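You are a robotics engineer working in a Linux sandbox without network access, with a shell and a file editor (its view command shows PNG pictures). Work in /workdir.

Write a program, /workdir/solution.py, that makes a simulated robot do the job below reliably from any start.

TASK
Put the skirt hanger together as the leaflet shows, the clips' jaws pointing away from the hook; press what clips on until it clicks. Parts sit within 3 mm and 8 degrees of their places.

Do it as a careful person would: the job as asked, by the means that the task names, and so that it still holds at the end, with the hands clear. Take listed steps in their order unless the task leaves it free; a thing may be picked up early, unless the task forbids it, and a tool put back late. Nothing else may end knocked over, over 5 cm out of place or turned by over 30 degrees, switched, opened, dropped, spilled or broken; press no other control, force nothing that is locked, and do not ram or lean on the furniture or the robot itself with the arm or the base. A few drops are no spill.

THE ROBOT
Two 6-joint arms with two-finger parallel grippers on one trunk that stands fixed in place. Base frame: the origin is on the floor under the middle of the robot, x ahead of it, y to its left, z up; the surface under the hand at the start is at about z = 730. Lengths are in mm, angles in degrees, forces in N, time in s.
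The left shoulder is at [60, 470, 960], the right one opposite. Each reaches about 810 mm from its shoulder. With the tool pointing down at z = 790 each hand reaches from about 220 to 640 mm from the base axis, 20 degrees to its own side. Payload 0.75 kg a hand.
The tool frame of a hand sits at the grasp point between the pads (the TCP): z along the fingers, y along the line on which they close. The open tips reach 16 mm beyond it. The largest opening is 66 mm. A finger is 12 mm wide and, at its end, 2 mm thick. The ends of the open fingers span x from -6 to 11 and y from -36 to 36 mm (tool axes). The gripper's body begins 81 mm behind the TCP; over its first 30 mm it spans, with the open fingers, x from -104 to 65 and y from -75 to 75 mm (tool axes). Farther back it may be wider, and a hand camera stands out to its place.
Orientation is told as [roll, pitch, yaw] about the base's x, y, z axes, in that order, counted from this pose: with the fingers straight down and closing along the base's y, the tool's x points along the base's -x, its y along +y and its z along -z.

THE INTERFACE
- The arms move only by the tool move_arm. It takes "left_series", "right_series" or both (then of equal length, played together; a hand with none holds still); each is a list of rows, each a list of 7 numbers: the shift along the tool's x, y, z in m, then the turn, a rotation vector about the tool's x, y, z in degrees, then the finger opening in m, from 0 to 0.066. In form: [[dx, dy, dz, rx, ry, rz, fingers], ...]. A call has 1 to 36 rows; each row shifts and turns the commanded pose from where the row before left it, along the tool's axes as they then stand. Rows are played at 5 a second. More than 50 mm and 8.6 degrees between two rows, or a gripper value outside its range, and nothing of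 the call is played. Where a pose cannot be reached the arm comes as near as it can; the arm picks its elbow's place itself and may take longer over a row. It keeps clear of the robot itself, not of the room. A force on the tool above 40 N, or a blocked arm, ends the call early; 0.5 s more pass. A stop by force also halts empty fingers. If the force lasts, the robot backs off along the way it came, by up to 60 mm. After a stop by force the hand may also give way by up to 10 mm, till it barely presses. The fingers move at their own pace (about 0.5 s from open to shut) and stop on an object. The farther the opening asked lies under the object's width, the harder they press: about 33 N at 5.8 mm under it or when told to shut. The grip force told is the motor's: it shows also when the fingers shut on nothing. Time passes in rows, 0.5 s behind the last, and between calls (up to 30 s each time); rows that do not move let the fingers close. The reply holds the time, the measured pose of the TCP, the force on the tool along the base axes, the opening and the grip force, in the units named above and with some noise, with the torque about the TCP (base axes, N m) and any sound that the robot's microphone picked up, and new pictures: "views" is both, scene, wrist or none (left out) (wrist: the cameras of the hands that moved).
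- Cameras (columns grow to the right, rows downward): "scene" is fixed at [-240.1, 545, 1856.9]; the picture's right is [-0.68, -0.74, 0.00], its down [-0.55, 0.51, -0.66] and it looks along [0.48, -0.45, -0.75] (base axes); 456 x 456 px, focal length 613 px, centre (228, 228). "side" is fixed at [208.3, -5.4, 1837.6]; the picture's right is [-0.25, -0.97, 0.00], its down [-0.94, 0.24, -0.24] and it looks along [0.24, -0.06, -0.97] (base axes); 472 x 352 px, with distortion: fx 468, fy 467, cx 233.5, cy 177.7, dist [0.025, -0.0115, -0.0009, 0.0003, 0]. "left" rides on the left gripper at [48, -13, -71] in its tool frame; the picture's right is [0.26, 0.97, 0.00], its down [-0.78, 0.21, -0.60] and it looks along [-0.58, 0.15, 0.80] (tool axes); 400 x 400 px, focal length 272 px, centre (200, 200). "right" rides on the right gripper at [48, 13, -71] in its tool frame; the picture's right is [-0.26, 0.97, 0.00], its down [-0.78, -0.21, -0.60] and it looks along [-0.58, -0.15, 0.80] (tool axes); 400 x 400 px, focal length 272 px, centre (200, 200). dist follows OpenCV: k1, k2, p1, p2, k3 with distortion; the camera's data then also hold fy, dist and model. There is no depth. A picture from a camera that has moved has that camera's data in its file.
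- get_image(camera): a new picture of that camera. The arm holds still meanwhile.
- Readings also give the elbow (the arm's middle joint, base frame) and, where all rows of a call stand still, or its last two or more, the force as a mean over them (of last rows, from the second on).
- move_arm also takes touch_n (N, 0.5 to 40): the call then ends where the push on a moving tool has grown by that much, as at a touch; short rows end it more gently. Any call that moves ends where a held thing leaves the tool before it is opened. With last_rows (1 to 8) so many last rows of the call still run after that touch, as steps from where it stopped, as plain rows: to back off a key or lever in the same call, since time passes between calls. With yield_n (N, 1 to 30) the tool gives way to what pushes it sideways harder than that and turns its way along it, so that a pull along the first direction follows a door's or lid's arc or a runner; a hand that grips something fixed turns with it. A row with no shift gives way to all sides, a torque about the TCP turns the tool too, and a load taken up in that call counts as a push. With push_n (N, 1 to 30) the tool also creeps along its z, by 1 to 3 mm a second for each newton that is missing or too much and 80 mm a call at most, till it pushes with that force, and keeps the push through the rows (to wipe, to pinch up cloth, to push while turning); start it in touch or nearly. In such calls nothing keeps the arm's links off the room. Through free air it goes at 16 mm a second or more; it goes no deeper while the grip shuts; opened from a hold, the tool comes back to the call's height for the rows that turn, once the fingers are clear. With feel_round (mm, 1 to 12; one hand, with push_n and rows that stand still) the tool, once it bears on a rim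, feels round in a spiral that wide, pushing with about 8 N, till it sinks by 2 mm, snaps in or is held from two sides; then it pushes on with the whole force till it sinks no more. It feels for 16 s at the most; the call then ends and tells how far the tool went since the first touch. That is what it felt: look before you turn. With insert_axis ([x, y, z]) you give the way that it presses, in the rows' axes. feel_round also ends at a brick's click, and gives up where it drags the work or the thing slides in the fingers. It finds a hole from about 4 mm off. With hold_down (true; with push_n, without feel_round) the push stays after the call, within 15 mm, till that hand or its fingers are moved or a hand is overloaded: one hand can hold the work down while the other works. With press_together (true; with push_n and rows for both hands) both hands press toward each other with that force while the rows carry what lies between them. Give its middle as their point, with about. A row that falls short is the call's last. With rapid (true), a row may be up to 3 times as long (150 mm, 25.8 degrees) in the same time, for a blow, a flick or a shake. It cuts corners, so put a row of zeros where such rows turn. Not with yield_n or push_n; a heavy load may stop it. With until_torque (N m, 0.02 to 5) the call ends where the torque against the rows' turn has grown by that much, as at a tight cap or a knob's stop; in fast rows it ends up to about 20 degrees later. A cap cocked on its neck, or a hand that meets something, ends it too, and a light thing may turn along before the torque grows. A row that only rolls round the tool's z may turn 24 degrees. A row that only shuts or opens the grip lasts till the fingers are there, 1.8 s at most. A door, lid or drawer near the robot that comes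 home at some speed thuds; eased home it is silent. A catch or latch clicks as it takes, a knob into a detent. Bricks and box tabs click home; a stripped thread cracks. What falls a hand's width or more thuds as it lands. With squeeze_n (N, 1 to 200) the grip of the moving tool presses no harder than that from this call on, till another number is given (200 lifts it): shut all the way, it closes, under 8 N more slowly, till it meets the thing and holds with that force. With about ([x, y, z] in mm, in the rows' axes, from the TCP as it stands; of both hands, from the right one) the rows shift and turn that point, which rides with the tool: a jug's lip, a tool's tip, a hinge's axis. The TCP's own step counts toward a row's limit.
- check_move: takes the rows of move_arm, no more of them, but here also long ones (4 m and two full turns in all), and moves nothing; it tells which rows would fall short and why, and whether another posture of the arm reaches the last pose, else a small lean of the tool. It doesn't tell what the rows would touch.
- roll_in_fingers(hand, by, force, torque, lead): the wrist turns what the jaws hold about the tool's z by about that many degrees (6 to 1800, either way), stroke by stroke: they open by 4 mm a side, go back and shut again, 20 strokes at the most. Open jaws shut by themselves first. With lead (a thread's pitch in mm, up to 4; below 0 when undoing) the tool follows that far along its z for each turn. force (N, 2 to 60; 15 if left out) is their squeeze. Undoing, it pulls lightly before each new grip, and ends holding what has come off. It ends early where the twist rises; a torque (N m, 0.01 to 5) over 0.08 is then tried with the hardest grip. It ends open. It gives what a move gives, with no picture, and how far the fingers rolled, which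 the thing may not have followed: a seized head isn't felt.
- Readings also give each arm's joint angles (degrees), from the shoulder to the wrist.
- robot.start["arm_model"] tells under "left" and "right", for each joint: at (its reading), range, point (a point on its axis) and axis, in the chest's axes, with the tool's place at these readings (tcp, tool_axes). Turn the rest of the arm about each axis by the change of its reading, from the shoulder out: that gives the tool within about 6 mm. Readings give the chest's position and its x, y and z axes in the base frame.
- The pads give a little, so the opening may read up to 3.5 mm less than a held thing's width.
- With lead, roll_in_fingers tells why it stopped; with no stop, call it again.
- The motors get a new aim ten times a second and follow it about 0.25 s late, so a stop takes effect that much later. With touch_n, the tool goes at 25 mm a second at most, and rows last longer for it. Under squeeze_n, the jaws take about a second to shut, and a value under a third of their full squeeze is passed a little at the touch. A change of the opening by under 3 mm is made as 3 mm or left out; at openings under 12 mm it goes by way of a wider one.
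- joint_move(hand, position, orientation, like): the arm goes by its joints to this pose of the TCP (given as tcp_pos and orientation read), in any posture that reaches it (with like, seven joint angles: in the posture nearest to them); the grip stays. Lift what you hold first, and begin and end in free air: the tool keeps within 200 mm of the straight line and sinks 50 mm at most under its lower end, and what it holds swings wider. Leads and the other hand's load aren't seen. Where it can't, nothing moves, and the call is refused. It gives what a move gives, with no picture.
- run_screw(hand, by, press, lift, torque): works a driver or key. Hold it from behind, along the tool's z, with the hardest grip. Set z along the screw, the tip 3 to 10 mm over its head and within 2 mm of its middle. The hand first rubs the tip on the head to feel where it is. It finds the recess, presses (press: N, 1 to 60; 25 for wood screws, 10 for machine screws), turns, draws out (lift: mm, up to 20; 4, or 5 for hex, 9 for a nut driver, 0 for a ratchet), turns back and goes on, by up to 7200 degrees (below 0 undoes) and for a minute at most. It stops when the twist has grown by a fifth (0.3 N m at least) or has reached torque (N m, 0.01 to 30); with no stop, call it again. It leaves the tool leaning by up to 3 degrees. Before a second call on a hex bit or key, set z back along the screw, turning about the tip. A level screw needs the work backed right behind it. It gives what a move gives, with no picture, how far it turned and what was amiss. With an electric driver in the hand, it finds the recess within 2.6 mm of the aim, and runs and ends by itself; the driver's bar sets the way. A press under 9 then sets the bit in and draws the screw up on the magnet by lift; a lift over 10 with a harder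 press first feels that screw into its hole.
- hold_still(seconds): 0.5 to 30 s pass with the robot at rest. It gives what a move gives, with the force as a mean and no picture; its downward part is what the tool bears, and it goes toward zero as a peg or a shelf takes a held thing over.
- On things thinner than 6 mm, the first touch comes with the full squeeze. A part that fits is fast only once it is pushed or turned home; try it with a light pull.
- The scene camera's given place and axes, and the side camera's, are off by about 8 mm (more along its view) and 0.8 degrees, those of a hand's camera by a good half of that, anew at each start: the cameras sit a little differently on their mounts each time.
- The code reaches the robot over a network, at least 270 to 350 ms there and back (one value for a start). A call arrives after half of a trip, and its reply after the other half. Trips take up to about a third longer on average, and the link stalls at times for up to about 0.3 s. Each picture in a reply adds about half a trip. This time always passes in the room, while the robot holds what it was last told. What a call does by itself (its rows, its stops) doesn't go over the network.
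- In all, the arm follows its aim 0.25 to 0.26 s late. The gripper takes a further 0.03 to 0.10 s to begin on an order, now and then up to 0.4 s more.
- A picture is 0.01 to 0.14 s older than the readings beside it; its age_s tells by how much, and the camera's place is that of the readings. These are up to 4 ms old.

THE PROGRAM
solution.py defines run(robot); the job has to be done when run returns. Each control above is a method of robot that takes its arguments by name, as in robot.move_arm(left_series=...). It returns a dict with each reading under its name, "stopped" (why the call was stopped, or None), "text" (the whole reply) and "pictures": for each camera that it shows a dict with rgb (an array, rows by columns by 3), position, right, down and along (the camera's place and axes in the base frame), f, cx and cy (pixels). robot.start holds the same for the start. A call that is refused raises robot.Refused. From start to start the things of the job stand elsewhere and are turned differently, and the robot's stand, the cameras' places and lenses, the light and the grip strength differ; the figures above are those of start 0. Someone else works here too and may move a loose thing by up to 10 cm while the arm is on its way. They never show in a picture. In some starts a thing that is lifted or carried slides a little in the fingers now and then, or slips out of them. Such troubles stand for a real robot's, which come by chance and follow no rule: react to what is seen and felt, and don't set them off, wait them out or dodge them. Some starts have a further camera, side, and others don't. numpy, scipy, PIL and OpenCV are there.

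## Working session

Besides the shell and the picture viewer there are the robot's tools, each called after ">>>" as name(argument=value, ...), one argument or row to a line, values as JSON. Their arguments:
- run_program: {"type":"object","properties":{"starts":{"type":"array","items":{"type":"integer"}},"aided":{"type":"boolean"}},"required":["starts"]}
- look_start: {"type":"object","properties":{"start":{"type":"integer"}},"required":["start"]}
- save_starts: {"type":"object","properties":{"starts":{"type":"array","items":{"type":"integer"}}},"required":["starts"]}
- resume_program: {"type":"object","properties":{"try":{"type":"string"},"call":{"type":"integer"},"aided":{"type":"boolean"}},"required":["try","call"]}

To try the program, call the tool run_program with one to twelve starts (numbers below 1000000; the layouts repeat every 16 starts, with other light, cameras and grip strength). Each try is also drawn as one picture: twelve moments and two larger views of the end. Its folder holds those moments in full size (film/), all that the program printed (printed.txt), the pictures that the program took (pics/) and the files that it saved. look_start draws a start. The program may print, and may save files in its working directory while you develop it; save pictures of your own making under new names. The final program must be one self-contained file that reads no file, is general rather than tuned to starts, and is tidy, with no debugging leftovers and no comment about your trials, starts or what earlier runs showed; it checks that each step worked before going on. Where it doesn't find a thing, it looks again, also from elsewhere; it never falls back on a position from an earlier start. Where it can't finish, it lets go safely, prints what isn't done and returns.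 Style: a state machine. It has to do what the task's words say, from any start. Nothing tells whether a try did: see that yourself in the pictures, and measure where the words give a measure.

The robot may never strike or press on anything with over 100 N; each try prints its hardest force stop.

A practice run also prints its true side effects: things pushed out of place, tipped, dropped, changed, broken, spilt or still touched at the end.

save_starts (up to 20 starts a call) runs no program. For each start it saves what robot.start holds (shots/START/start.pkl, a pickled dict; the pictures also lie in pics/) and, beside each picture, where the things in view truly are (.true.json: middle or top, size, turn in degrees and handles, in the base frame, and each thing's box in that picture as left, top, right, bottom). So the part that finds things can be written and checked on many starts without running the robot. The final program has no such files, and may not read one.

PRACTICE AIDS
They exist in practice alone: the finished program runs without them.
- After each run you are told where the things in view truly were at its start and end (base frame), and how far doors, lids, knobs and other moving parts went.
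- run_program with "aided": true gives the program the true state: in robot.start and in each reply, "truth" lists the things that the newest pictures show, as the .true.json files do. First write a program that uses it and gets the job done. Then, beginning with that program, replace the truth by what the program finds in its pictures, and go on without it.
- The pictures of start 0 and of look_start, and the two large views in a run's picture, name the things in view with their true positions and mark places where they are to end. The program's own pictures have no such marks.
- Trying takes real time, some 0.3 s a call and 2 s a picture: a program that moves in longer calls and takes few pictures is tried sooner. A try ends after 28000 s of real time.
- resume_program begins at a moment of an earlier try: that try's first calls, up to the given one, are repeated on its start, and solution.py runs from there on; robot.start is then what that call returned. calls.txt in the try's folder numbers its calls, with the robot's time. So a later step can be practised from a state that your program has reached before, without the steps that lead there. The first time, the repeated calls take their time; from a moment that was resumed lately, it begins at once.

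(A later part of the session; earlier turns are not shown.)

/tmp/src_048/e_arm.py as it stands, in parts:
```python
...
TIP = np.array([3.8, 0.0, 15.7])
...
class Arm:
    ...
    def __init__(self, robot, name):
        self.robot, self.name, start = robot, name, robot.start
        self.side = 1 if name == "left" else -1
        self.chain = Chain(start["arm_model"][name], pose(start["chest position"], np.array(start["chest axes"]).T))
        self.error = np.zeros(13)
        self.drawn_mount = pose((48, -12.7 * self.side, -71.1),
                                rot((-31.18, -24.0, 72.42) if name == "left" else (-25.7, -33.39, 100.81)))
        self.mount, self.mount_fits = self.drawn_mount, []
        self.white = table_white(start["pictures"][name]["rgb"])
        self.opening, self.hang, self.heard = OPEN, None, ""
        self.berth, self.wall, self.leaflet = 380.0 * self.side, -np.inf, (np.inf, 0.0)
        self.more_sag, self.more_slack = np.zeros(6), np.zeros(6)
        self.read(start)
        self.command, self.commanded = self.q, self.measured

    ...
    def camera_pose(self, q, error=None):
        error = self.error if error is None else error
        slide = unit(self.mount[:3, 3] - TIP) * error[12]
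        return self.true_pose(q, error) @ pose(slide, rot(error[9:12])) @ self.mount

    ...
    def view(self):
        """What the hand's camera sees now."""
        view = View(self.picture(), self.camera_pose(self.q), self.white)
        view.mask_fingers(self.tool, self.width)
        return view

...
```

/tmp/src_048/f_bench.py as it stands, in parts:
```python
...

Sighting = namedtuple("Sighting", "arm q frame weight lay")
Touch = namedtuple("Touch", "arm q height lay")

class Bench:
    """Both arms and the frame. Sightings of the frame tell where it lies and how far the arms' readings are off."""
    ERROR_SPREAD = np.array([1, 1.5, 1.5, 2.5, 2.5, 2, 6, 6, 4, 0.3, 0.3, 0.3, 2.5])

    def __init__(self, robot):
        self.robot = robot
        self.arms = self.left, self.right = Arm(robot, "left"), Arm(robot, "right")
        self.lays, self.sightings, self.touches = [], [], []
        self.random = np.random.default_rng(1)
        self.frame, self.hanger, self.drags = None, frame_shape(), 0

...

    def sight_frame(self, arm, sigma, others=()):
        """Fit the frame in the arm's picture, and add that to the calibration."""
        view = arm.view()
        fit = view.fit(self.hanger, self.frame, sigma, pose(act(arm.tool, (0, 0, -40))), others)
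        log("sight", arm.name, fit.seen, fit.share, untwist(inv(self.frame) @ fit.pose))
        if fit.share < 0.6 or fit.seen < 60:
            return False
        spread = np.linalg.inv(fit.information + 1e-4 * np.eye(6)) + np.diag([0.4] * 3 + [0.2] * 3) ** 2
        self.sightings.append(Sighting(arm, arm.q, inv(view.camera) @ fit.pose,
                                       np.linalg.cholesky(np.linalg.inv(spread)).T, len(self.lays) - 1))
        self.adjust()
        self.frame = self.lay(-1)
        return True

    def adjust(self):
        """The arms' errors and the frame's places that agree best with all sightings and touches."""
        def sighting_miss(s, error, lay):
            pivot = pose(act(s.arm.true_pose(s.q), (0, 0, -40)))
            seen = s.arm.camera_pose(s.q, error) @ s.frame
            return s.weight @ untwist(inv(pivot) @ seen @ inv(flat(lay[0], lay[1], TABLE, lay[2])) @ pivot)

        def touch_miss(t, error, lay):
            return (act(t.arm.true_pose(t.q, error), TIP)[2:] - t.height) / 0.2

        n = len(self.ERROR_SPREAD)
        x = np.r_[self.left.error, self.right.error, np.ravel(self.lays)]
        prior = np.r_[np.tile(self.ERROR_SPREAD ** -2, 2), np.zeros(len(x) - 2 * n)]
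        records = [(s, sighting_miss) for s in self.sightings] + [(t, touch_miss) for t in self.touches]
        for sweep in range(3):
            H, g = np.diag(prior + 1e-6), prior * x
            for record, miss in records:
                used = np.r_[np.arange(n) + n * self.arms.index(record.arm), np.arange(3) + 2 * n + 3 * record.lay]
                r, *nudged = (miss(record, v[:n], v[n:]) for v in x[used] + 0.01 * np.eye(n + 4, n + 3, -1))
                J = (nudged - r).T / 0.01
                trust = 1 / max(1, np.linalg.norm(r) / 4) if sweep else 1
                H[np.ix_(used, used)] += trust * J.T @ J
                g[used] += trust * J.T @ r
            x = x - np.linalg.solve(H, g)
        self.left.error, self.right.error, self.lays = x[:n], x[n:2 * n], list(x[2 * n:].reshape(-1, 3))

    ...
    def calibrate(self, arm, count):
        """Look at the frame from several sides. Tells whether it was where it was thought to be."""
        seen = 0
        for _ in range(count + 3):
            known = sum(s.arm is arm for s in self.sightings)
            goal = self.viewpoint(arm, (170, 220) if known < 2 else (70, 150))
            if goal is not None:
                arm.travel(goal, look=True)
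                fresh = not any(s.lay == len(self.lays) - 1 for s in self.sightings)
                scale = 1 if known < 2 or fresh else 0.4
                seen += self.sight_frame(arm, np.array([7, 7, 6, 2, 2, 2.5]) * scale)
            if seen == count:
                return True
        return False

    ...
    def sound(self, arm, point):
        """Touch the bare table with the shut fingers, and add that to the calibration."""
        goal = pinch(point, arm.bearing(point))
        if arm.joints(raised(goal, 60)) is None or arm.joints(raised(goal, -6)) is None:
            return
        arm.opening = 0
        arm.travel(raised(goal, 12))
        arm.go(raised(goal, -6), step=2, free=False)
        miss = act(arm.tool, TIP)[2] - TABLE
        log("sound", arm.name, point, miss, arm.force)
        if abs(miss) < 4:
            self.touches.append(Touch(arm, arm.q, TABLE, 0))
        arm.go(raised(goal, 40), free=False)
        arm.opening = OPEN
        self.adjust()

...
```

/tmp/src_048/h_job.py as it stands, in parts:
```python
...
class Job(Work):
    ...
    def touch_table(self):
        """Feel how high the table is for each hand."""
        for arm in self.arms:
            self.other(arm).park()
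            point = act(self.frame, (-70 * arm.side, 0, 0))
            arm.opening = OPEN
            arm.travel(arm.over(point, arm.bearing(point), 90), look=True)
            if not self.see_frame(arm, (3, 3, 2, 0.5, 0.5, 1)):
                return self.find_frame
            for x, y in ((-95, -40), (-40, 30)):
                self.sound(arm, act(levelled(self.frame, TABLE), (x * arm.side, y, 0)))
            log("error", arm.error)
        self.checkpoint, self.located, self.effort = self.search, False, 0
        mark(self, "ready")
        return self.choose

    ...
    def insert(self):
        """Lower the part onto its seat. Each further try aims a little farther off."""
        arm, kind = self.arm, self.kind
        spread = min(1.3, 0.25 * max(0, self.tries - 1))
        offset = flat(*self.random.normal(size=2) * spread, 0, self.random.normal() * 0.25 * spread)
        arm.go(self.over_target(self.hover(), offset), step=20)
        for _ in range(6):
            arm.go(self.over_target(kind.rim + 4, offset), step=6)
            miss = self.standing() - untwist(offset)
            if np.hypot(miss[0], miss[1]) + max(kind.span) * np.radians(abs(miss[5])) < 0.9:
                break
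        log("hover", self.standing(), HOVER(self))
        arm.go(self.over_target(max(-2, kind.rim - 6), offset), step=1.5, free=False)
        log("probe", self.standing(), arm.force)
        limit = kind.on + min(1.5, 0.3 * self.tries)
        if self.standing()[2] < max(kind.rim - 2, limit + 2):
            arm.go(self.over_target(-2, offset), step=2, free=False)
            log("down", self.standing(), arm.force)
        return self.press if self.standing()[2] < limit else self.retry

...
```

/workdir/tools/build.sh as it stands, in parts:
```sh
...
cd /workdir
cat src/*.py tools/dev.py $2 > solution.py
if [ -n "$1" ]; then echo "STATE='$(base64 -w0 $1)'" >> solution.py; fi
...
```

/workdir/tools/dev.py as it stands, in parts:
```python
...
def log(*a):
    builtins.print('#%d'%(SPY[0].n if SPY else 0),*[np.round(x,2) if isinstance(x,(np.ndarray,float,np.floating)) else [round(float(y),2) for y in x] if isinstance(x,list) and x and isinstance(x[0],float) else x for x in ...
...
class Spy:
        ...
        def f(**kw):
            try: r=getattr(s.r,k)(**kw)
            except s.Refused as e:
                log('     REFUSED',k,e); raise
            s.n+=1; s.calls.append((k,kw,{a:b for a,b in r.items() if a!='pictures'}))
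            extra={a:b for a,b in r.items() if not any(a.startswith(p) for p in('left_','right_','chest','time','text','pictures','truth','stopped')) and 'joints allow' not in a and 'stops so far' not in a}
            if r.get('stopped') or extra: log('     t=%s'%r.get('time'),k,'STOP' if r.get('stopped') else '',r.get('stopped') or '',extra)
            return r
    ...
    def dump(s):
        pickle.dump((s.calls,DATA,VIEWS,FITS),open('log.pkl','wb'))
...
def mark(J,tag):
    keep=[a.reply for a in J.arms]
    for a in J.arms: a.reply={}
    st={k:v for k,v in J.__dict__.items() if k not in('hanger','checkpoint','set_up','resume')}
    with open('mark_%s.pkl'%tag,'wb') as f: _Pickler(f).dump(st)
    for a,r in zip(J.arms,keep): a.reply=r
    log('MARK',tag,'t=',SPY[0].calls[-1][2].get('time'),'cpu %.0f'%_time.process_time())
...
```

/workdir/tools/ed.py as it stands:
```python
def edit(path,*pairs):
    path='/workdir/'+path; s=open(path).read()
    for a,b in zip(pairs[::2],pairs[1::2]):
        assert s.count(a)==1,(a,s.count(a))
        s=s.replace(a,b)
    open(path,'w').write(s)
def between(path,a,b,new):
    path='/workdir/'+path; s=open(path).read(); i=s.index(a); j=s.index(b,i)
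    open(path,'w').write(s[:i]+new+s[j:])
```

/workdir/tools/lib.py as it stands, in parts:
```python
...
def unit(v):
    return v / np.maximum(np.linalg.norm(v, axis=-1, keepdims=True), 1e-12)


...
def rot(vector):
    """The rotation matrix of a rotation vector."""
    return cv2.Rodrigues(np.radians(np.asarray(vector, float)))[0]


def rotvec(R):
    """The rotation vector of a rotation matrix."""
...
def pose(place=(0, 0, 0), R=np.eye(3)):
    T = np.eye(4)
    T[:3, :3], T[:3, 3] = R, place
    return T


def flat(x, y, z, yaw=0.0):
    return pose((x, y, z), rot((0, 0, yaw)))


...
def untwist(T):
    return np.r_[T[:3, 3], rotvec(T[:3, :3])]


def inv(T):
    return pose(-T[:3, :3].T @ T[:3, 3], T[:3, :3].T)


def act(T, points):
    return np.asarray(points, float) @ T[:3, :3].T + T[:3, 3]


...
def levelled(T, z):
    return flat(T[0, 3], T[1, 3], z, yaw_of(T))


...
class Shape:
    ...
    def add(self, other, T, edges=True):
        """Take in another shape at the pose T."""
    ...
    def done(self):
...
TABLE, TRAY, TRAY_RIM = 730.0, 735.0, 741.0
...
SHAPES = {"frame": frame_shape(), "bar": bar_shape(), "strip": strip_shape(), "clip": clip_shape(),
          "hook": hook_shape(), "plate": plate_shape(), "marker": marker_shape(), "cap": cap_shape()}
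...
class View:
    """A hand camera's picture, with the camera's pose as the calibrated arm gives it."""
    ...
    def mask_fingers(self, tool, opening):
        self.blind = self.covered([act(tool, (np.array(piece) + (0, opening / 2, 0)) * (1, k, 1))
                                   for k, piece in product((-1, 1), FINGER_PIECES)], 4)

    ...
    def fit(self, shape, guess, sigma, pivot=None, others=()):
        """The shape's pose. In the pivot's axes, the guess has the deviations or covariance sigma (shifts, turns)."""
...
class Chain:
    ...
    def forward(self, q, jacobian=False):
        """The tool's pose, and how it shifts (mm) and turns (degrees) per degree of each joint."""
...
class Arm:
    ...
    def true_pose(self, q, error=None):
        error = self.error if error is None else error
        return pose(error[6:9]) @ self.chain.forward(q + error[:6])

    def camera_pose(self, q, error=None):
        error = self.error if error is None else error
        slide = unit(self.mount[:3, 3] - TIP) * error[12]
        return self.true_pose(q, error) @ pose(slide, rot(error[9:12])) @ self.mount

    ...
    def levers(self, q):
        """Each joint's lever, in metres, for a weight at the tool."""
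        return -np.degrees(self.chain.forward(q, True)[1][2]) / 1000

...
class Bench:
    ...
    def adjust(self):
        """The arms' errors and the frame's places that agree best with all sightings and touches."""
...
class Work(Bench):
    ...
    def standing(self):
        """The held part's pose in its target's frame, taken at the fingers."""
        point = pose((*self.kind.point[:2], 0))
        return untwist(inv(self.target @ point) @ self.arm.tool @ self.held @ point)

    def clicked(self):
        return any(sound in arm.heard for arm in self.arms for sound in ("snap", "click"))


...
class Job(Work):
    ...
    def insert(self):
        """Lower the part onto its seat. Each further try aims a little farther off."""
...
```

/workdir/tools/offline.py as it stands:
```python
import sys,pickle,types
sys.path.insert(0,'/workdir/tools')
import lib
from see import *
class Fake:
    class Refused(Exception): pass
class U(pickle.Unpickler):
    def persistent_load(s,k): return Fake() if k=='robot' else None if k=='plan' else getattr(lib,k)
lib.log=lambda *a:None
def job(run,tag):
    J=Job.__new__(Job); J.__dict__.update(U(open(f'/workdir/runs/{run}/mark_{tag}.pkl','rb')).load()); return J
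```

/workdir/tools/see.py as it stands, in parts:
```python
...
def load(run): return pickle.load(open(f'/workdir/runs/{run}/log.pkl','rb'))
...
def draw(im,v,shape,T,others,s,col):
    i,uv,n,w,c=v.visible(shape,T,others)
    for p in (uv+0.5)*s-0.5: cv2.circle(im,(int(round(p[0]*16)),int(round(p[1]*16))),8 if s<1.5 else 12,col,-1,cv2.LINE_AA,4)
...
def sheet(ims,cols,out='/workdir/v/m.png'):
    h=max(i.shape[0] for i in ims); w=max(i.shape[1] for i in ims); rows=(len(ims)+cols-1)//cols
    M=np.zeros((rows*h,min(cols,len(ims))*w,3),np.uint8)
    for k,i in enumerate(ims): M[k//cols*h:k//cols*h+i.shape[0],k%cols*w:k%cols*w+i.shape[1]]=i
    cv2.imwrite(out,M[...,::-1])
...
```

View /workdir/v/m.png

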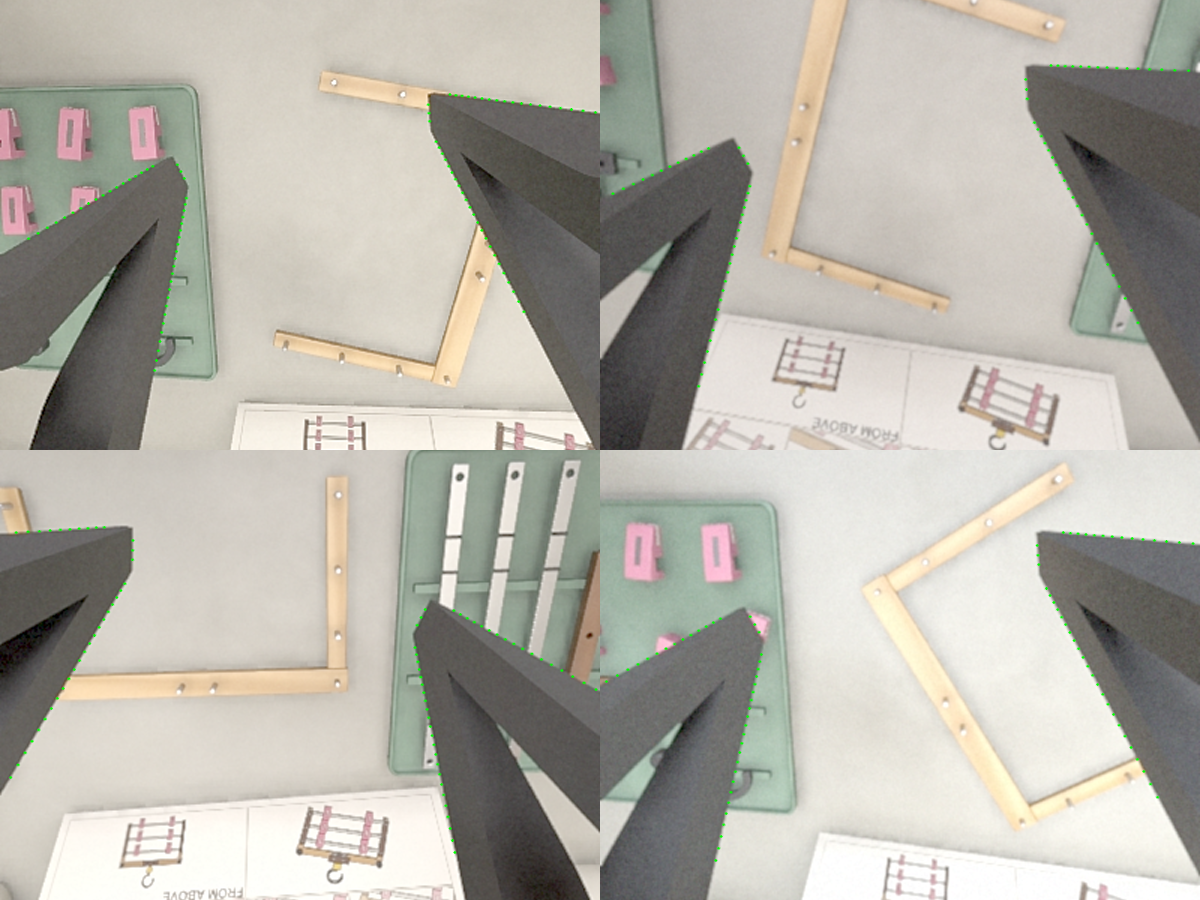

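```bash
cd /workdir && cat > tools/_m3.py <<'E'
from offline import *
np.set_printoptions(precision=1)
for run,arm in (('048_start301','right'),('044_start168','right'),('048_start304','left'),('048_start300','right')):
    J=job(run,'ready'); a=getattr(J,arm)
    print(run,arm,a.error)
    for s in J.sightings:
        if s.arm is a:
            lay=J.lays[s.lay]; pivot=pose(act(a.true_pose(s.q),(0,0,-40))); seen=a.camera_pose(s.q)@s.frame
            r=untwist(inv(pivot)@seen@inv(flat(lay[0],lay[1],TABLE,lay[2]))@pivot)
            print('  ',s.q.round(0),'z %.0f'%a.true_pose(s.q)[2,3],r,'|w| %.1f'%np.linalg.norm(s.weight@r))
    for t in J.touches:
        if t.arm is a: print('   touch',t.q.round(0))
    calls,DATA,V,F=load(run); print('   work',[d['q'].round(0) for d in V if d['arm']==arm and d['n']>70 and d['width']<20][0])
E
python3 tools/_m3.py
```

```text
048_start301 right [-1.5  0.  -1.   3.6  3.2  4.3 -1.2 -2.8 -1.9 -0.   0.3  0.1  2.7]
   [ 46.  37.  69. -13.  46. 162.] z 911 [ 5.9 -0.8 -6.9  0.3  0.1 -0. ] |w| 12.3
   [ 65.  18.  89. -16.  71. -91.] z 946 [-0.8 -5.  -2.4  1.2 -0.1  0. ] |w| 2.5
   [57. 54. 38.  1. 89. 38.] z 878 [-5.2 -0.1 -6.8  0.5 -1.6  0.2] |w| 11.5
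   [ 59.  23. 100. -10.  51.  58.] z 856 [-0.5  0.8  0.7 -0.   0.  -0.3] |w| 2.8
   [62. 47. 66. -8. 61. 39.] z 810 [ 0.7 -1.1  0.3  0.   0.  -0.1] |w| 2.9
   [ 50.  57.  38. -23.  70. 139.] z 870 [-0.3  0.7  0.5 -0.3 -0.1  0.2] |w| 2.3
   touch [ 48.  32. 111.  -4.  35.  -4.]
   touch [46. 43. 87. -4. 48. -4.]
   work [ 57.  39.  93.  -4.  46. -38.]
044_start168 right [ 1.6 -0.3 -0.2 -2.6  0.4 -3.7  4.6  7.  -4.1 -0.2  0.2 -0.1  3.7]
   [ 45.  -7. 127.  12.  53. -58.] z 919 [-1.5 -1.3  0.4 -0.2 -0.5  0. ] |w| 3.2
   [ 68.  45.  53. -10.  98. 142.] z 901 [  4.7   1.6 -15.5  -2.4   1.   -0.3] |w| 7.6
   [ 68.  -2. 135. -23.  39.  74.] z 866 [-0.  -0.2  0.2  0.1  0.  -0.2] |w| 1.3
   [ 58.  31.  95.   3.  53. 146.] z 804 [ 0.8  1.4 -3.3 -1.3  0.4  0.1] |w| 6.0
   [ 30.  38.  69.  -4.  77. -54.] z 871 [ 2.8  0.1 -1.8  0.1  0.5 -0. ] |w| 3.1
   [ 43.  11. 114.  13.  60.  67.] z 875 [-2.6  2.5 -1.  -0.2 -0.6  0. ] |w| 4.7
   touch [ 42.  29. 117.   2.  35.   4.]
   touch [41. 39. 94.  2. 47.  4.]
   work [ 52.  34. 102.   3.  44. -32.]
048_start304 left [ 0.5  0.9 -0.  -1.5  2.8  0.6 -2.7  4.5  6.6  0.5 -0.1 -0.   2.1]
   [ 54.  11. 104.   2.  45.  -5.] z 926 [-2.4 -3.6 -4.5  0.6 -1.1  0.3] |w| 4.6
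   [  45.   47.   41.   -2.   87. -123.] z 926 [ 2.7  4.1 -3.4 -0.8  0.1  0.1] |w| 5.8
   [ 74.  60.  47. -32.  45. 143.] z 806 [ 1.7 -1.1 -2.1 -0.3 -0.2 -0.4] |w| 5.8
   [ 43.  47.  65.   3.  59. -17.] z 804 [-0.1  0.1  0.5 -0.3  0.3 -0.2] |w| 2.3
   [  56.   49.   64.    2.   23. -150.] z 841 [ 0.1  0.5  0.8  0.   0.5 -0.1] |w| 3.3
   [60. 63. 37. 15. 55. 45.] z 814 [-2.8 -1.8 -2.1  0.3 -0.5  0.5] |w| 5.8
   touch [59. 55. 62.  2. 60. -1.]
   work [ 37.  33. 107. -20.  26.  55.]
048_start300 right [-0.5 -0.  -0.   1.   1.6  0.5 -1.4 -0.9 -0.3 -0.  -0.   0.   0. ]
   [ 37.  12. 103.  11.  58. -53.] z 923 [ 1.5 -0.2  3.2 -0.4  0.3  0. ] |w| 5.0
   [ 70.  53.  37. -15. 105. 139.] z 907 [-1.8  0.8 -3.2 -0.5 -0.5  0.3] |w| 2.7
   [ 71.  36.  86. -23.  60. 105.] z 816 [-0.2 -0.1 -0.1  0.   0.2  0. ] |w| 0.9
   [50. 53. 58.  3. 36. 98.] z 810 [-0.   0.5 -0.2 -0.1  0.  -0.1] |w| 1.1
   [  45.   52.   51.   16.   52. -160.] z 855 [-0.2 -0.7  0.7  0.1  0.  -0.1] |w| 1.8
   [ 41.  20. 108.   8.  43. 134.] z 840 [-0.7  0.5 -1.9 -0.2 -0.2  0. ] |w| 4.1
   touch [ 46.  32. 110.  -1.  36.  -1.]
   touch [45. 44. 86. -1. 50. -1.]
   work [ 56.  39.  93.  -1.  46. -35.]
```

```bash
cd /workdir && cat > tools/_m3.py <<'E'
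from offline import *
np.set_printoptions(precision=1)
ims=[]
for run,arm in (('048_start301','right'),('044_start168','right'),('048_start304','left')):
    J=job(run,'ready'); a=getattr(J,arm); calls,DATA,V,F=load(run)
    print(run,arm,a.error)
    for s in J.sightings:
        if s.arm is a:
            k=[k for k,d in enumerate(V) if d['arm']==arm and np.allclose(d['q'],s.q)][-1]; d=V[k]
            f0=[f for f in F if V[f['view']]['n']==d['n'] and f['shape']=='hanger0'][0]
            lay=J.lays[s.lay]; L=flat(lay[0],lay[1],TABLE,lay[2]); pivot=pose(act(a.true_pose(s.q),(0,0,-40))); seen=a.camera_pose(s.q)@s.frame
            v=View(d['picture'],a.camera_pose(s.q),d['white']); v.mask_fingers(a.true_pose(s.q),66)
            g=v.fit(SHAPES['frame'],L,(3,3,3,.8,.8,1),pivot)
            r=untwist(inv(pivot)@seen@inv(L)@pivot); r2=untwist(inv(pivot)@g.pose@inv(L)@pivot)
            print('  ',d['n'],r,'share %.2f %.0f'%(f0['share'],f0['seen']),'-> ',r2,'%.2f'%g.share)
            if np.linalg.norm(r[:3])>6 and len(ims)<4:
                im=cv2.resize(d['picture']['rgb'],None,fx=1.5,fy=1.5,interpolation=cv2.INTER_CUBIC).copy(); draw(im,v,SHAPES['frame'],seen,(),1.5,(255,0,0)); draw(im,v,SHAPES['frame'],g.pose,(),1.5,(0,0,255)); ims.append(im[:450])
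sheet(ims,2)
E
python3 tools/_m3.py
```

```text
048_start301 right [-1.5  0.  -1.   3.6  3.2  4.3 -1.2 -2.8 -1.9 -0.   0.3  0.1  2.7]
   7 [ 5.9 -0.8 -6.9  0.3  0.1 -0. ] share 0.81 370 ->  [-2.6  4.4 -1.7 -1.  -1.4 -0.3] 0.90
   9 [-0.8 -5.  -2.4  1.2 -0.1  0. ] share 0.97 286 ->  [-0.8 -1.2 -0.9  0.3 -0.2 -0. ] 0.96
   10 [-5.2 -0.1 -6.8  0.5 -1.6  0.2] share 0.87 450 ->  [-3.7  0.  -4.1  0.3 -1.   0.3] 0.88
   11 [-0.5  0.8  0.7 -0.   0.  -0.3] share 0.90 419 ->  [-0.4  0.8  1.  -0.1  0.1 -0.3] 0.91
   12 [ 0.7 -1.1  0.3  0.   0.  -0.1] share 0.91 438 ->  [ 0.7 -0.7  1.  -0.2  0.2 -0.1] 0.93
   13 [-0.3  0.7  0.5 -0.3 -0.1  0.2] share 0.94 338 ->  [-0.3  0.8  0.5 -0.3 -0.   0.2] 0.94
044_start168 right [ 1.6 -0.3 -0.2 -2.6  0.4 -3.7  4.6  7.  -4.1 -0.2  0.2 -0.1  3.7]
   7 [-1.5 -1.3  0.4 -0.2 -0.5  0. ] share 0.82 279 ->  [ 0.5 -2.6  1.1  0.1 -0.   0.1] 0.84
   9 [  4.7   1.6 -15.5  -2.4   1.   -0.3] share 0.85 290 ->  [ 1.   0.8 -4.2 -0.7  0.2  0.2] 0.85
   13 [-0.  -0.2  0.2  0.1  0.  -0.2] share 0.88 443 ->  [ 0.  -0.7  0.4  0.2  0.1 -0.2] 0.89
   14 [ 0.8  1.4 -3.3 -1.3  0.4  0.1] share 0.78 390 ->  [ 1.4  3.1 -0.1 -0.8  0.2  0.2] 0.83
   15 [ 2.8  0.1 -1.8  0.1  0.5 -0. ] share 0.73 380 ->  [ 0.3 -1.3 -1.6  0.6 -0.1 -0. ] 0.78
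   16 [-2.6  2.5 -1.  -0.2 -0.6  0. ] share 0.80 392 ->  [-5.2  2.1 -3.6 -0.2 -1.3  0.2] 0.83
048_start304 left [ 0.5  0.9 -0.  -1.5  2.8  0.6 -2.7  4.5  6.6  0.5 -0.1 -0.   2.1]
   18 [-2.4 -3.6 -4.5  0.6 -1.1  0.3] share 0.73 381 ->  [ 0.6  1.8  2.8 -0.2  0.3 -0.3] 0.91
   19 [ 2.7  4.1 -3.4 -0.8  0.1  0.1] share 0.82 385 ->  [ 2.   3.3 -2.5 -0.6 -0.1  0.1] 0.83
   21 [ 1.7 -1.1 -2.1 -0.3 -0.2 -0.4] share 0.65 478 ->  [-3.9 -0.7  1.3 -0.2 -0.2 -0.2] 0.87
   22 [-0.1  0.1  0.5 -0.3  0.3 -0.2] share 0.84 373 ->  [ 0.   0.1  0.6 -0.3  0.3 -0.2] 0.84
   23 [ 0.1  0.5  0.8  0.   0.5 -0.1] share 0.78 345 ->  [-0.3  0.3  1.3  0.2  0.5  0. ] 0.77
   24 [-2.8 -1.8 -2.1  0.3 -0.5  0.5] share 0.85 312 ->  [-3.  -0.2 -0.1  0.1 -0.   0.2] 0.88
```

View /workdir/v/m.png

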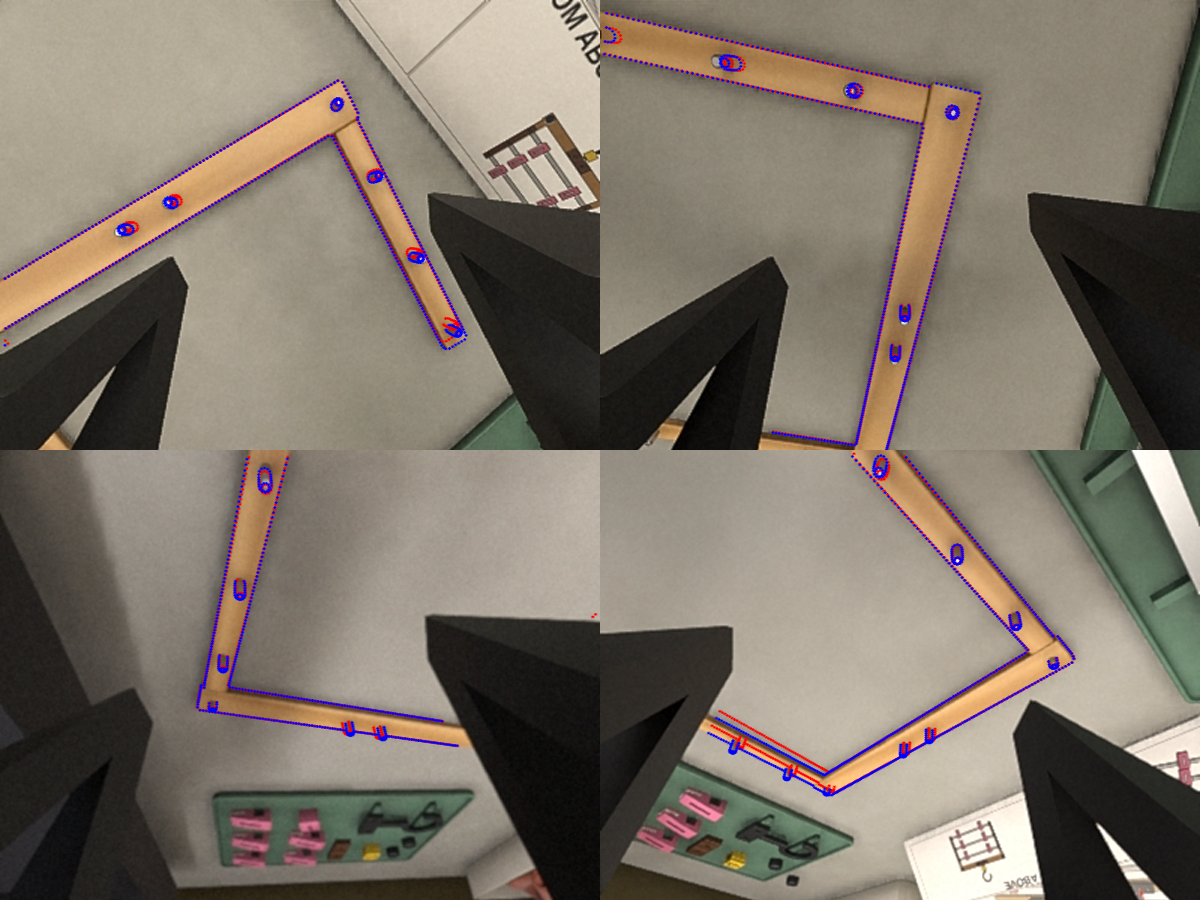

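```bash
cd /workdir && cat > tools/calset.py <<'E'
"""collect, per run, the calibration pictures and some working views"""
from offline import *
import glob
for d in sorted(glob.glob('/workdir/runs/04[48]_*'))+sorted(glob.glob('/workdir/runs/04[02]_*')):
    run=d.split('/')[-1]
    try: J=job(run,'ready')
    except Exception as e: print(run,e); continue
    calls,DATA,V,F=load(run)
    ready=[int(l.split()[0][1:]) for l in open(d+'/out.txt') if 'MARK ready' in l][0]
    pics=[[v['picture'] for v in V if v['arm']==s.arm.name and np.allclose(v['q'],s.q)][-1] for s in J.sightings]
    work=[]; done=set()
    for f in F:
        v=V[f['view']]
        if not f['shape'].startswith('hanger') or v['n']<=ready or v['n'] in done or f['seen']<200 or f['share']<0.45: continue
        done.add(v['n']); work.append((v,f))
    sel=[]
    for arm,n in(('left',5),('right',9)):
        w=[x for x in work if x[0]['arm']==arm]; sel+=[w[i] for i in sorted(set(np.linspace(0,len(w)-1,n).astype(int)))] if w else []
    pickle.dump((pics,sel),open(f'/tmp/cal_{run}.pkl','wb')); print(run,len(pics),len(sel),end='; ')
E
python3 tools/calset.py; df -h /tmp /workdir | cat
```

```text
044_start160 12 14; 044_start161 12 14; 044_start162 14 14; 044_start163 12 14; 044_start164 12 13; 044_start165 12 14; 044_start166 12 14; 044_start167 12 14; 044_start168 12 14; 044_start169 12 14; 044_start170 12 14; 044_start171 12 14; 048_start300 12 14; 048_start301 12 14; 048_start302 12 14; 048_start303 14 14; 048_start304 12 14; 048_start305 12 14; 048_start306 14 14; 048_start307 12 14; 048_start308 12 14; 048_start309 12 14; 048_start310 12 14; 048_start311 12 14; 040_start147 12 13; 040_start148 12 14; 040_start149 12 14; 040_start150 12 14; 040_start151 16 14; 040_start152 12 13; 040_start153 12 14; 040_start154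 12 14; 040_start156 12 14; 040_start158 12 14; 042_start147 [Errno 2] No such file or directory: '/workdir/runs/042_start147/mark_ready.pkl'
Filesystem      Size  Used Avail Use% Mounted on
/dev/vda        252G   14G   68G  17% /
/dev/vda        252G   14G   68G  17% /
```

```bash
cd /workdir && cat > tools/caleval.py <<'E'
import os; os.environ['OMP_NUM_THREADS']=os.environ['OPENBLAS_NUM_THREADS']='1'
from offline import *
import glob,multiprocessing
cv2.setNumThreads(1)
def refit(J,pics,sigma,keep=False):
    for k,(s,p) in enumerate(zip(J.sightings,pics)):
        a=s.arm; v=View(p,a.camera_pose(s.q),a.white); v.mask_fingers(a.true_pose(s.q),66)
        f=v.fit(SHAPES['frame'],J.lay(s.lay),sigma,pose(act(a.true_pose(s.q),(0,0,-40))))
        if keep:
            g=v.fit(SHAPES['frame'],v.camera@s.frame,np.array(sigma)*0.5,pose(act(a.true_pose(s.q),(0,0,-40))))
            if g.share>f.share+0.02: f=g
        spread=np.linalg.inv(f.information+1e-4*np.eye(6))+np.diag([0.4]*3+[0.2]*3)**2
        J.sightings[k]=s._replace(frame=inv(v.camera)@f.pose,weight=np.linalg.cholesky(np.linalg.inv(spread)).T)
    J.adjust()
def score(J,work):
    out={'left':[],'right':[]}
    for d,f in work:
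        a=getattr(J,d['arm']); cam=a.camera_pose(d['q']); tool=a.true_pose(d['q']); M=cam@inv(d['camera'])
        v=View(d['picture'],cam,d['white']); v.mask_fingers(tool,d['width']); others=[(SHAPES[n],M@T) for n,T in f['others']]
        pivot=pose(act(tool,(30,0,40)))
        g=v.fit(SHAPES[f['shape']],levelled(M@f['pose'],730),(2,2,.01,.01,.01,.7),pivot,others)
        h=v.fit(SHAPES[f['shape']],g.pose,(2,2,2,.7,.7,.5),pivot,others)
        t=rotvec(h.pose[:3,:3]@levelled(h.pose,730)[:3,:3].T); z=act(h.pose,act(inv(h.pose),pivot[:3,3])*(1,1,0))[2]-730
        out[d['arm']].append((g.share,z,t[0],t[1]))
    return [np.r_[np.mean(o,0)[0],np.median(o,0)[1:],getattr(J,a).error[12]] for a,o in out.items()]
def variant(run,name):
    J=job(run,'ready'); pics,work=pickle.load(open(f'/tmp/cal_{run}.pkl','rb'))
    exec(VARIANTS[name],globals(),dict(J=J,pics=pics))
    return score(J,work)
def slide(J,s): J.ERROR_SPREAD=np.r_[J.ERROR_SPREAD[:12],s]; J.adjust()
VARIANTS=dict(base='pass',fix='slide(J,.4)',
  re='for _ in range(3): refit(J,pics,(2,2,2,.5,.5,.5))',
  refix='slide(J,.4)\nfor _ in range(3): refit(J,pics,(2,2,2,.5,.5,.5))',
  rekeep='slide(J,.4)\nfor _ in range(3): refit(J,pics,(2,2,2,.5,.5,.5),True)',
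  tight='slide(J,.4)\nfor s in (2,1.5,1,.7): refit(J,pics,np.array((1,1,1,.25,.25,.25))*s)')
def one(a): return a,variant(*a)
if __name__=='__main__':
    runs=sorted(f[9:-4] for f in glob.glob('/tmp/cal_*.pkl')); names=sys.argv[1:]
    with multiprocessing.Pool(2) as p: R=dict(p.map(one,[(r,n) for r in runs for n in names],1))
    for n in names:
        A=np.array([R[r,n] for r in runs]); pickle.dump(dict(zip(runs,A)),open(f'/tmp/calres_{n}.pkl','wb'))
        for k,arm in enumerate('lr'): print(n,arm,'share %.3f min %.2f'%(A[:,k,0].mean(),A[:,k,0].min()),'z/tx/ty/slide mean',A[:,k,1:].mean(0),'sd',A[:,k,1:].std(0),'max|z| %.1f'%np.abs(A[:,k,1]).max())
    for r in('048_start301','044_start168'): print(r,[(n,R[r,n][1].round(2).tolist()) for n in names])
E
time python3 tools/caleval.py base fix re refix
```

```text
base l share 0.724 min 0.32 z/tx/ty/slide mean [0.77 0.11 0.2  0.02] sd [0.68 0.14 0.28 0.6 ] max|z| 2.5
base r share 0.700 min 0.46 z/tx/ty/slide mean [ 0.77  0.09  0.19 -0.07] sd [0.87 0.19 0.23 1.02] max|z| 3.9
fix l share 0.724 min 0.32 z/tx/ty/slide mean [0.7  0.1  0.17 0.01] sd [0.61 0.11 0.28 0.35] max|z| 2.0
fix r share 0.701 min 0.50 z/tx/ty/slide mean [ 0.79  0.08  0.2  -0.07] sd [0.65 0.18 0.22 0.59] max|z| 3.0
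re l share 0.730 min 0.32 z/tx/ty/slide mean [ 0.7   0.11  0.16 -0.11] sd [0.67 0.15 0.25 0.45] max|z| 2.7
re r share 0.718 min 0.60 z/tx/ty/slide mean [ 0.61  0.09  0.18 -0.19] sd [0.61 0.16 0.18 0.69] max|z| 2.8
refix l share 0.731 min 0.32 z/tx/ty/slide mean [ 0.62  0.1   0.18 -0.06] sd [0.55 0.13 0.25 0.27] max|z| 1.9
refix r share 0.719 min 0.63 z/tx/ty/slide mean [ 0.64  0.07  0.18 -0.15] sd [0.44 0.14 0.17 0.42] max|z| 2.2
048_start301 [('base', [0.63, 3.6, 0.12, 0.67, 2.74]), ('fix', [0.67, 2.77, 0.02, 0.5, 1.32]), ('re', [0.66, 2.81, 0.25, 0.52, 1.99]), ('refix', [0.69, 2.16, 0.16, 0.39, 0.99])]
044_start168 [('base', [0.46, 3.87, 0.05, 0.36, 3.68]), ('fix', [0.5, 3.03, 0.06, 0.22, 2.07]), ('re', [0.6, 1.92, 0.03, 0.22, 1.04]), ('refix', [0.63, 1.53, 0.01, 0.2, 0.58])]
real	5m23.612s
user	9m3.015s
sys	0m2.305s
```

```bash
cd /workdir && python3 - <<'E'
import sys; sys.path.insert(0,'tools')
from ed import *
edit('tools/caleval.py',"def one(a)","""def sagged(J,s):
    def true_pose(self,q,error=None):
        error=self.error if error is None else error
        key=q.tobytes()
        if key not in LEV: LEV[key]=self.levers(q)-(0,-0.0,0,0,0,0)
        l=LEV[key]
        return pose(error[6:9])@self.chain.forward(q+error[:6]+np.array([0,error[13]*(l[1]-np.sign(l[1])*0.45),error[14]*(l[2]-np.sign(l[2])*0.25),0,0,0]))
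    for a in J.arms: a.error=np.r_[a.error,0,0]; a.true_pose=types.MethodType(true_pose,a)
    J.ERROR_SPREAD=np.r_[J.ERROR_SPREAD,s,s]
LEV={}
VARIANTS.update(no='slide(J,.01)\\nfor _ in range(3): refit(J,pics,(2,2,2,.5,.5,.5))',
  no6='slide(J,.01)\\nfor _ in range(6): refit(J,pics,(2,2,2,.5,.5,.5))',
  notight='slide(J,.01)\\nfor s in (2,1.5,1,.7): refit(J,pics,np.array((1,1,1,.25,.25,.25))*s)',
  nosag='slide(J,.01)\\nsagged(J,2)\\nfor _ in range(3): refit(J,pics,(2,2,2,.5,.5,.5))')
def one(a)""")
E
time python3 tools/caleval.py no no6 notight nosag
```

```text
no l share 0.731 min 0.32 z/tx/ty/slide mean [ 0.64  0.11  0.19 -0.  ] sd [0.55 0.12 0.25 0.  ] max|z| 1.8
no r share 0.714 min 0.61 z/tx/ty/slide mean [ 0.73  0.04  0.2  -0.  ] sd [0.33 0.14 0.17 0.  ] max|z| 1.6
no6 l share 0.731 min 0.32 z/tx/ty/slide mean [ 0.66  0.12  0.16 -0.  ] sd [0.53 0.13 0.27 0.  ] max|z| 1.9
no6 r share 0.714 min 0.62 z/tx/ty/slide mean [ 0.74  0.04  0.21 -0.  ] sd [0.32 0.14 0.18 0.  ] max|z| 1.5
notight l share 0.735 min 0.32 z/tx/ty/slide mean [ 0.62  0.11  0.15 -0.  ] sd [0.49 0.14 0.26 0.  ] max|z| 1.8
notight r share 0.716 min 0.61 z/tx/ty/slide mean [ 0.72  0.03  0.21 -0.  ] sd [0.32 0.13 0.17 0.  ] max|z| 1.5
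nosag l share 0.727 min 0.32 z/tx/ty/slide mean [ 0.6   0.13  0.18 -0.  ] sd [0.53 0.12 0.28 0.  ] max|z| 1.9
nosag r share 0.710 min 0.58 z/tx/ty/slide mean [ 0.73  0.05  0.22 -0.  ] sd [0.33 0.16 0.19 0.  ] max|z| 1.5
048_start301 [('no', [0.73, 1.55, 0.08, 0.31, 0.0]), ('no6', [0.72, 1.53, 0.1, 0.32, 0.0]), ('notight', [0.74, 1.47, 0.05, 0.26, 0.0]), ('nosag', [0.73, 1.49, 0.05, 0.41, 0.0])]
044_start168 [('no', [0.67, 1.14, -0.01, 0.17, 0.0]), ('no6', [0.67, 1.21, -0.02, 0.15, 0.0]), ('notight', [0.64, 1.02, 0.11, 0.13, 0.0]), ('nosag', [0.68, 1.15, -0.09, 0.25, 0.0])]
real	8m41.160s
user	15m11.324s
sys	0m4.641s
```

```bash
cd /workdir && python3 - <<'E'
import sys; sys.path.insert(0,'tools')
from ed import *
edit('src/f_bench.py',
'Sighting = namedtuple("Sighting", "arm q frame weight lay")\nTouch = namedtuple("Touch", "arm q height lay")',
'Sighting = namedtuple("Sighting", "arm q view lay frame weight", defaults=(None, None))\nTouch = namedtuple("Touch", "arm q lay", defaults=(0,))',
'6, 6, 4, 0.3, 0.3, 0.3, 2.5])','6, 6, 4, 0.3, 0.3, 0.3])',
'- t.height) / 0.2','- TABLE) / 0.2',
'Touch(arm, arm.q, TABLE, 0)','Touch(arm, arm.q)',
'''                seen += self.sight_frame(arm, np.array([7, 7, 6, 2, 2, 2.5]) * scale)
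''','''                seen += self.sight_frame(arm, np.array([7, 7, 6, 2, 2, 2.5]) * scale)
''')
between('src/f_bench.py','    def sight_frame(','    def adjust(','''    def fit_sighting(self, s, sigma):
        """The sighting with the frame fitted in its picture, or None if it does not show there."""
        s.view.camera = s.arm.camera_pose(s.q)
        fit = s.view.fit(self.hanger, self.lay(s.lay), sigma, pose(act(s.arm.true_pose(s.q), (0, 0, -40))))
        log("sight", s.arm.name, fit.seen, fit.share, untwist(inv(self.lay(s.lay)) @ fit.pose))
        if fit.share < 0.6 or fit.seen < 60:
            return None
        spread = np.linalg.inv(fit.information + 1e-4 * np.eye(6)) + np.diag([0.4] * 3 + [0.2] * 3) ** 2
        return s._replace(frame=inv(s.view.camera) @ fit.pose, weight=np.linalg.cholesky(np.linalg.inv(spread)).T)

    def sight_frame(self, arm, sigma):
        """Add the frame in the arm's picture to the calibration. Tells whether it was seen."""
        sighting = self.fit_sighting(Sighting(arm, arm.q, arm.view(), len(self.lays) - 1), sigma)
        if sighting:
            self.sightings.append(sighting)
            self.adjust()
            self.frame = self.lay(-1)
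        return bool(sighting)

    def refine(self):
        """Fit all sightings anew, since a fit from a rough calibration may have caught the wrong edges."""
        for scale in (2, 1.5, 1, 0.7):
            sigma = np.array([1, 1, 1, 0.25, 0.25, 0.25]) * scale
            self.sightings = [self.fit_sighting(s, sigma) or s for s in self.sightings]
            self.adjust()

''')
edit('src/e_arm.py','np.zeros(13)','np.zeros(12)',
'''        slide = unit(self.mount[:3, 3] - TIP) * error[12]
        return self.true_pose(q, error) @ pose(slide, rot(error[9:12])) @ self.mount''','''        return self.true_pose(q, error) @ pose(R=rot(error[9:])) @ self.mount''')
edit('src/h_job.py','''            log("error", arm.error)
''','''        self.refine()
        log("error", self.left.error, self.right.error)
''',
'return self.press if self.standing()[2] < limit else self.retry','return self.press if self.clicked() or self.standing()[2] < limit else self.retry')
edit('tools/dev.py',"    with open('mark_%s.pkl'%tag,'wb')","    st['sightings']=[s._replace(view=None) for s in J.sightings]\n    with open('mark_%s.pkl'%tag,'wb')")
E
cat tools/ed.py; sed -n 25,62p src/f_bench.py; for f in runs/04[048]_*/out.txt; do awk '/STATE inspect plate/{p=1} p&&/ inspect 0/{printf "%s %s | ", $3,$7} p&&/ level /{printf "%s ", $5} p&&/appears/{print $0; exit}' $f; done | cut -c1-120
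```

```text
def edit(path,*pairs):
    path='/workdir/'+path; s=open(path).read()
    for a,b in zip(pairs[::2],pairs[1::2]):
        assert s.count(a)==1,(a,s.count(a))
        s=s.replace(a,b)
    open(path,'w').write(s)
def between(path,a,b,new):
    path='/workdir/'+path; s=open(path).read(); i=s.index(a); j=s.index(b,i)
    open(path,'w').write(s[:i]+new+s[j:])
                arm.travel(goal, look=True)
                arm.find_mount()
                views.append(arm.view())
        score, guess = Plan(views).spot(SHAPES["frame"], WOOD, TABLE, 7.7)[0]
        log("search", score, guess[:2, 3], yaw_of(guess))
        return guess if score > 0.35 else None

    def fit_sighting(self, s, sigma):
        """The sighting with the frame fitted in its picture, or None if it does not show there."""
        s.view.camera = s.arm.camera_pose(s.q)
        fit = s.view.fit(self.hanger, self.lay(s.lay), sigma, pose(act(s.arm.true_pose(s.q), (0, 0, -40))))
        log("sight", s.arm.name, fit.seen, fit.share, untwist(inv(self.lay(s.lay)) @ fit.pose))
        if fit.share < 0.6 or fit.seen < 60:
            return None
        spread = np.linalg.inv(fit.information + 1e-4 * np.eye(6)) + np.diag([0.4] * 3 + [0.2] * 3) ** 2
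        return s._replace(frame=inv(s.view.camera) @ fit.pose, weight=np.linalg.cholesky(np.linalg.inv(spread)).T)

    def sight_frame(self, arm, sigma):
        """Add the frame in the arm's picture to the calibration. Tells whether it was seen."""
        sighting = self.fit_sighting(Sighting(arm, arm.q, arm.view(), len(self.lays) - 1), sigma)
        if sighting:
            self.sightings.append(sighting)
            self.adjust()
            self.frame = self.lay(-1)
        return bool(sighting)

    def refine(self):
        """Fit all sightings anew, since a fit from a rough calibration may have caught the wrong edges."""
        for scale in (2, 1.5, 1, 0.7):
            sigma = np.array([1, 1, 1, 0.25, 0.25, 0.25]) * scale
            self.sightings = [self.fit_sighting(s, sigma) or s for s in self.sightings]
            self.adjust()

    def adjust(self):
        """The arms' errors and the frame's places that agree best with all sightings and touches."""
        def sighting_miss(s, error, lay):
            pivot = pose(act(s.arm.true_pose(s.q), (0, 0, -40)))
            seen = s.arm.camera_pose(s.q, error) @ s.frame
0.81 732.6 | 733.4 #375 appears [ 0.25 -0.66 -0.38  0.05 -1.71 -0.49] 0.7
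0.88 734.8 | 734.9 #371 appears [ 0.27 -0.17  0.83 -0.02  0.36  0.03] 0.94
0.88 733.9 | 734.3 #432 appears [-0.24 -0.01 -0.36 -0.11 -0.06 -0.24] 0.73
0.88 734.1 | 734.4 #379 appears [-0.76 -0.25  0.91  0.39  0.87  0.03] 0.8
0.86 733.9 | 734.3 #498 appears [ 0.44  0.09 -1.    0.22  0.03  0.07] 0.75
0.9 732.7 | 732.0 #408 appears [ 0.32 -0.12 -2.01  0.01  0.75  0.02] 0.85
0.86 735.7 | 735.5 #402 appears [-0.7  -0.19 -0.19 -0.16  0.1  -0.24] 0.79
0.86 733.5 | 734.0 #397 appears [-0.26 -0.21 -0.05  0.62 -0.26 -0.3 ] 0.76
0.88 733.3 | 733.9 #386 appears [ 0.27 -0.45 -0.22  0.61 -1.61  0.03] 0.76
0.86 735.4 | 735.3 #370 appears [-0.83 -0.25  0.37  0.33  0.06 -0.09] 0.89
0.86 734.3 | 734.4 #410 appears [ 0.52 -0.18 -1.28  0.05 -0.83 -0.1 ] 0.74
0.86 733.3 | 733.8 #356 appears [ 1.23 -0.19  0.57 -0.25  0.75  0.03] 0.87
0.85 733.9 | 734.3 #388 appears [-0.39 -0.1  -0.79  0.12 -0.43 -0.24] 0.72
0.78 735.4 | 735.2 #399 appears [-0.11 -0.01 -0.07  0.13 -0.7  -0.66] 0.76
0.88 733.5 | 734.0 #375 appears [-0.02 -0.14 -0.28  0.16 -0.36 -0.15] 0.87
0.85 733.1 | 733.8 #443 appears [ 1.11 -0.09 -0.92  0.13 -0.79  0.95] 0.62
0.89 734.2 | 734.4 0.84 733.4 | 734.0 #373 appears [-0.47 -0.29  0.82  0.69  0.7   0.08] 0.78
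0.89 734.7 | 734.8 #393 appears [-0.68 -0.45  0.6   0.76  0.2  -0.02] 0.87
0.85 735.5 | 735.4 #533 appears [-0.74  0.09  0.68  1.1   0.1  -0.17] 0.83
0.87 734.9 | 734.9 #351 appears [-0.11 -0.12 -0.37 -0.66  0.62  0.31] 0.89
0.9 732.5 | 731.8 #409 appears [ 0.29  0.01 -2.31  0.16 -0.25  0.13] 0.86
0.83 736.3 | 735.8 #389 appears [ 1.03  0.02 -1.5  -0.02 -0.43 -0.26] 0.74
0.83 733.2 | 733.8 #373 appears [ 0.37 -0.48 -0.71  1.2  -0.51  0.01] 0.75
0.83 735.2 | 735.1 #393 appears [ 0.12 -0.29 -0.03  0.91 -0.12 -0.29] 0.87
0.85 731.8 | 731.3 #355 appears [ 0.46 -0.01 -2.67 -0.04 -0.35  0.14] 0.83
0.77 734.6 | 734.7 #373 appears [ 0.14 -0.26 -0.79  0.55 -0.25 -0.32] 0.72
0.94 733.5 | 734.0 #393 appears [-0.9  -0.4   0.8   0.73 -0.02 -0.12] 0.92
0.89 733.1 | 733.7 #401 appears [ 0.21 -0.27 -0.74  0.22 -0.4  -0.15] 0.82
0.86 732.6 | 731.9 #396 appears [ 0.71 -0.01 -3.38 -0.08  0.48 -1.06] 0.82
0.86 733.4 | 733.9 #388 appears [-0.31 -0.2   0.06  0.   -0.   -0.2 ] 0.83
0.86 735.1 | 735.0 #437 appears [-0.61  0.25 -0.72 -0.01  1.15  0.12] 0.77
0.94 733.3 | 733.9 #389 appears [-0.69 -0.11  0.24  0.04  1.05 -0.46] 0.86
0.88 732.6 | 731.9 #400 appears [ 2.04 -0.21 -3.11  0.05 -0.89 -1.12] 0.79
```

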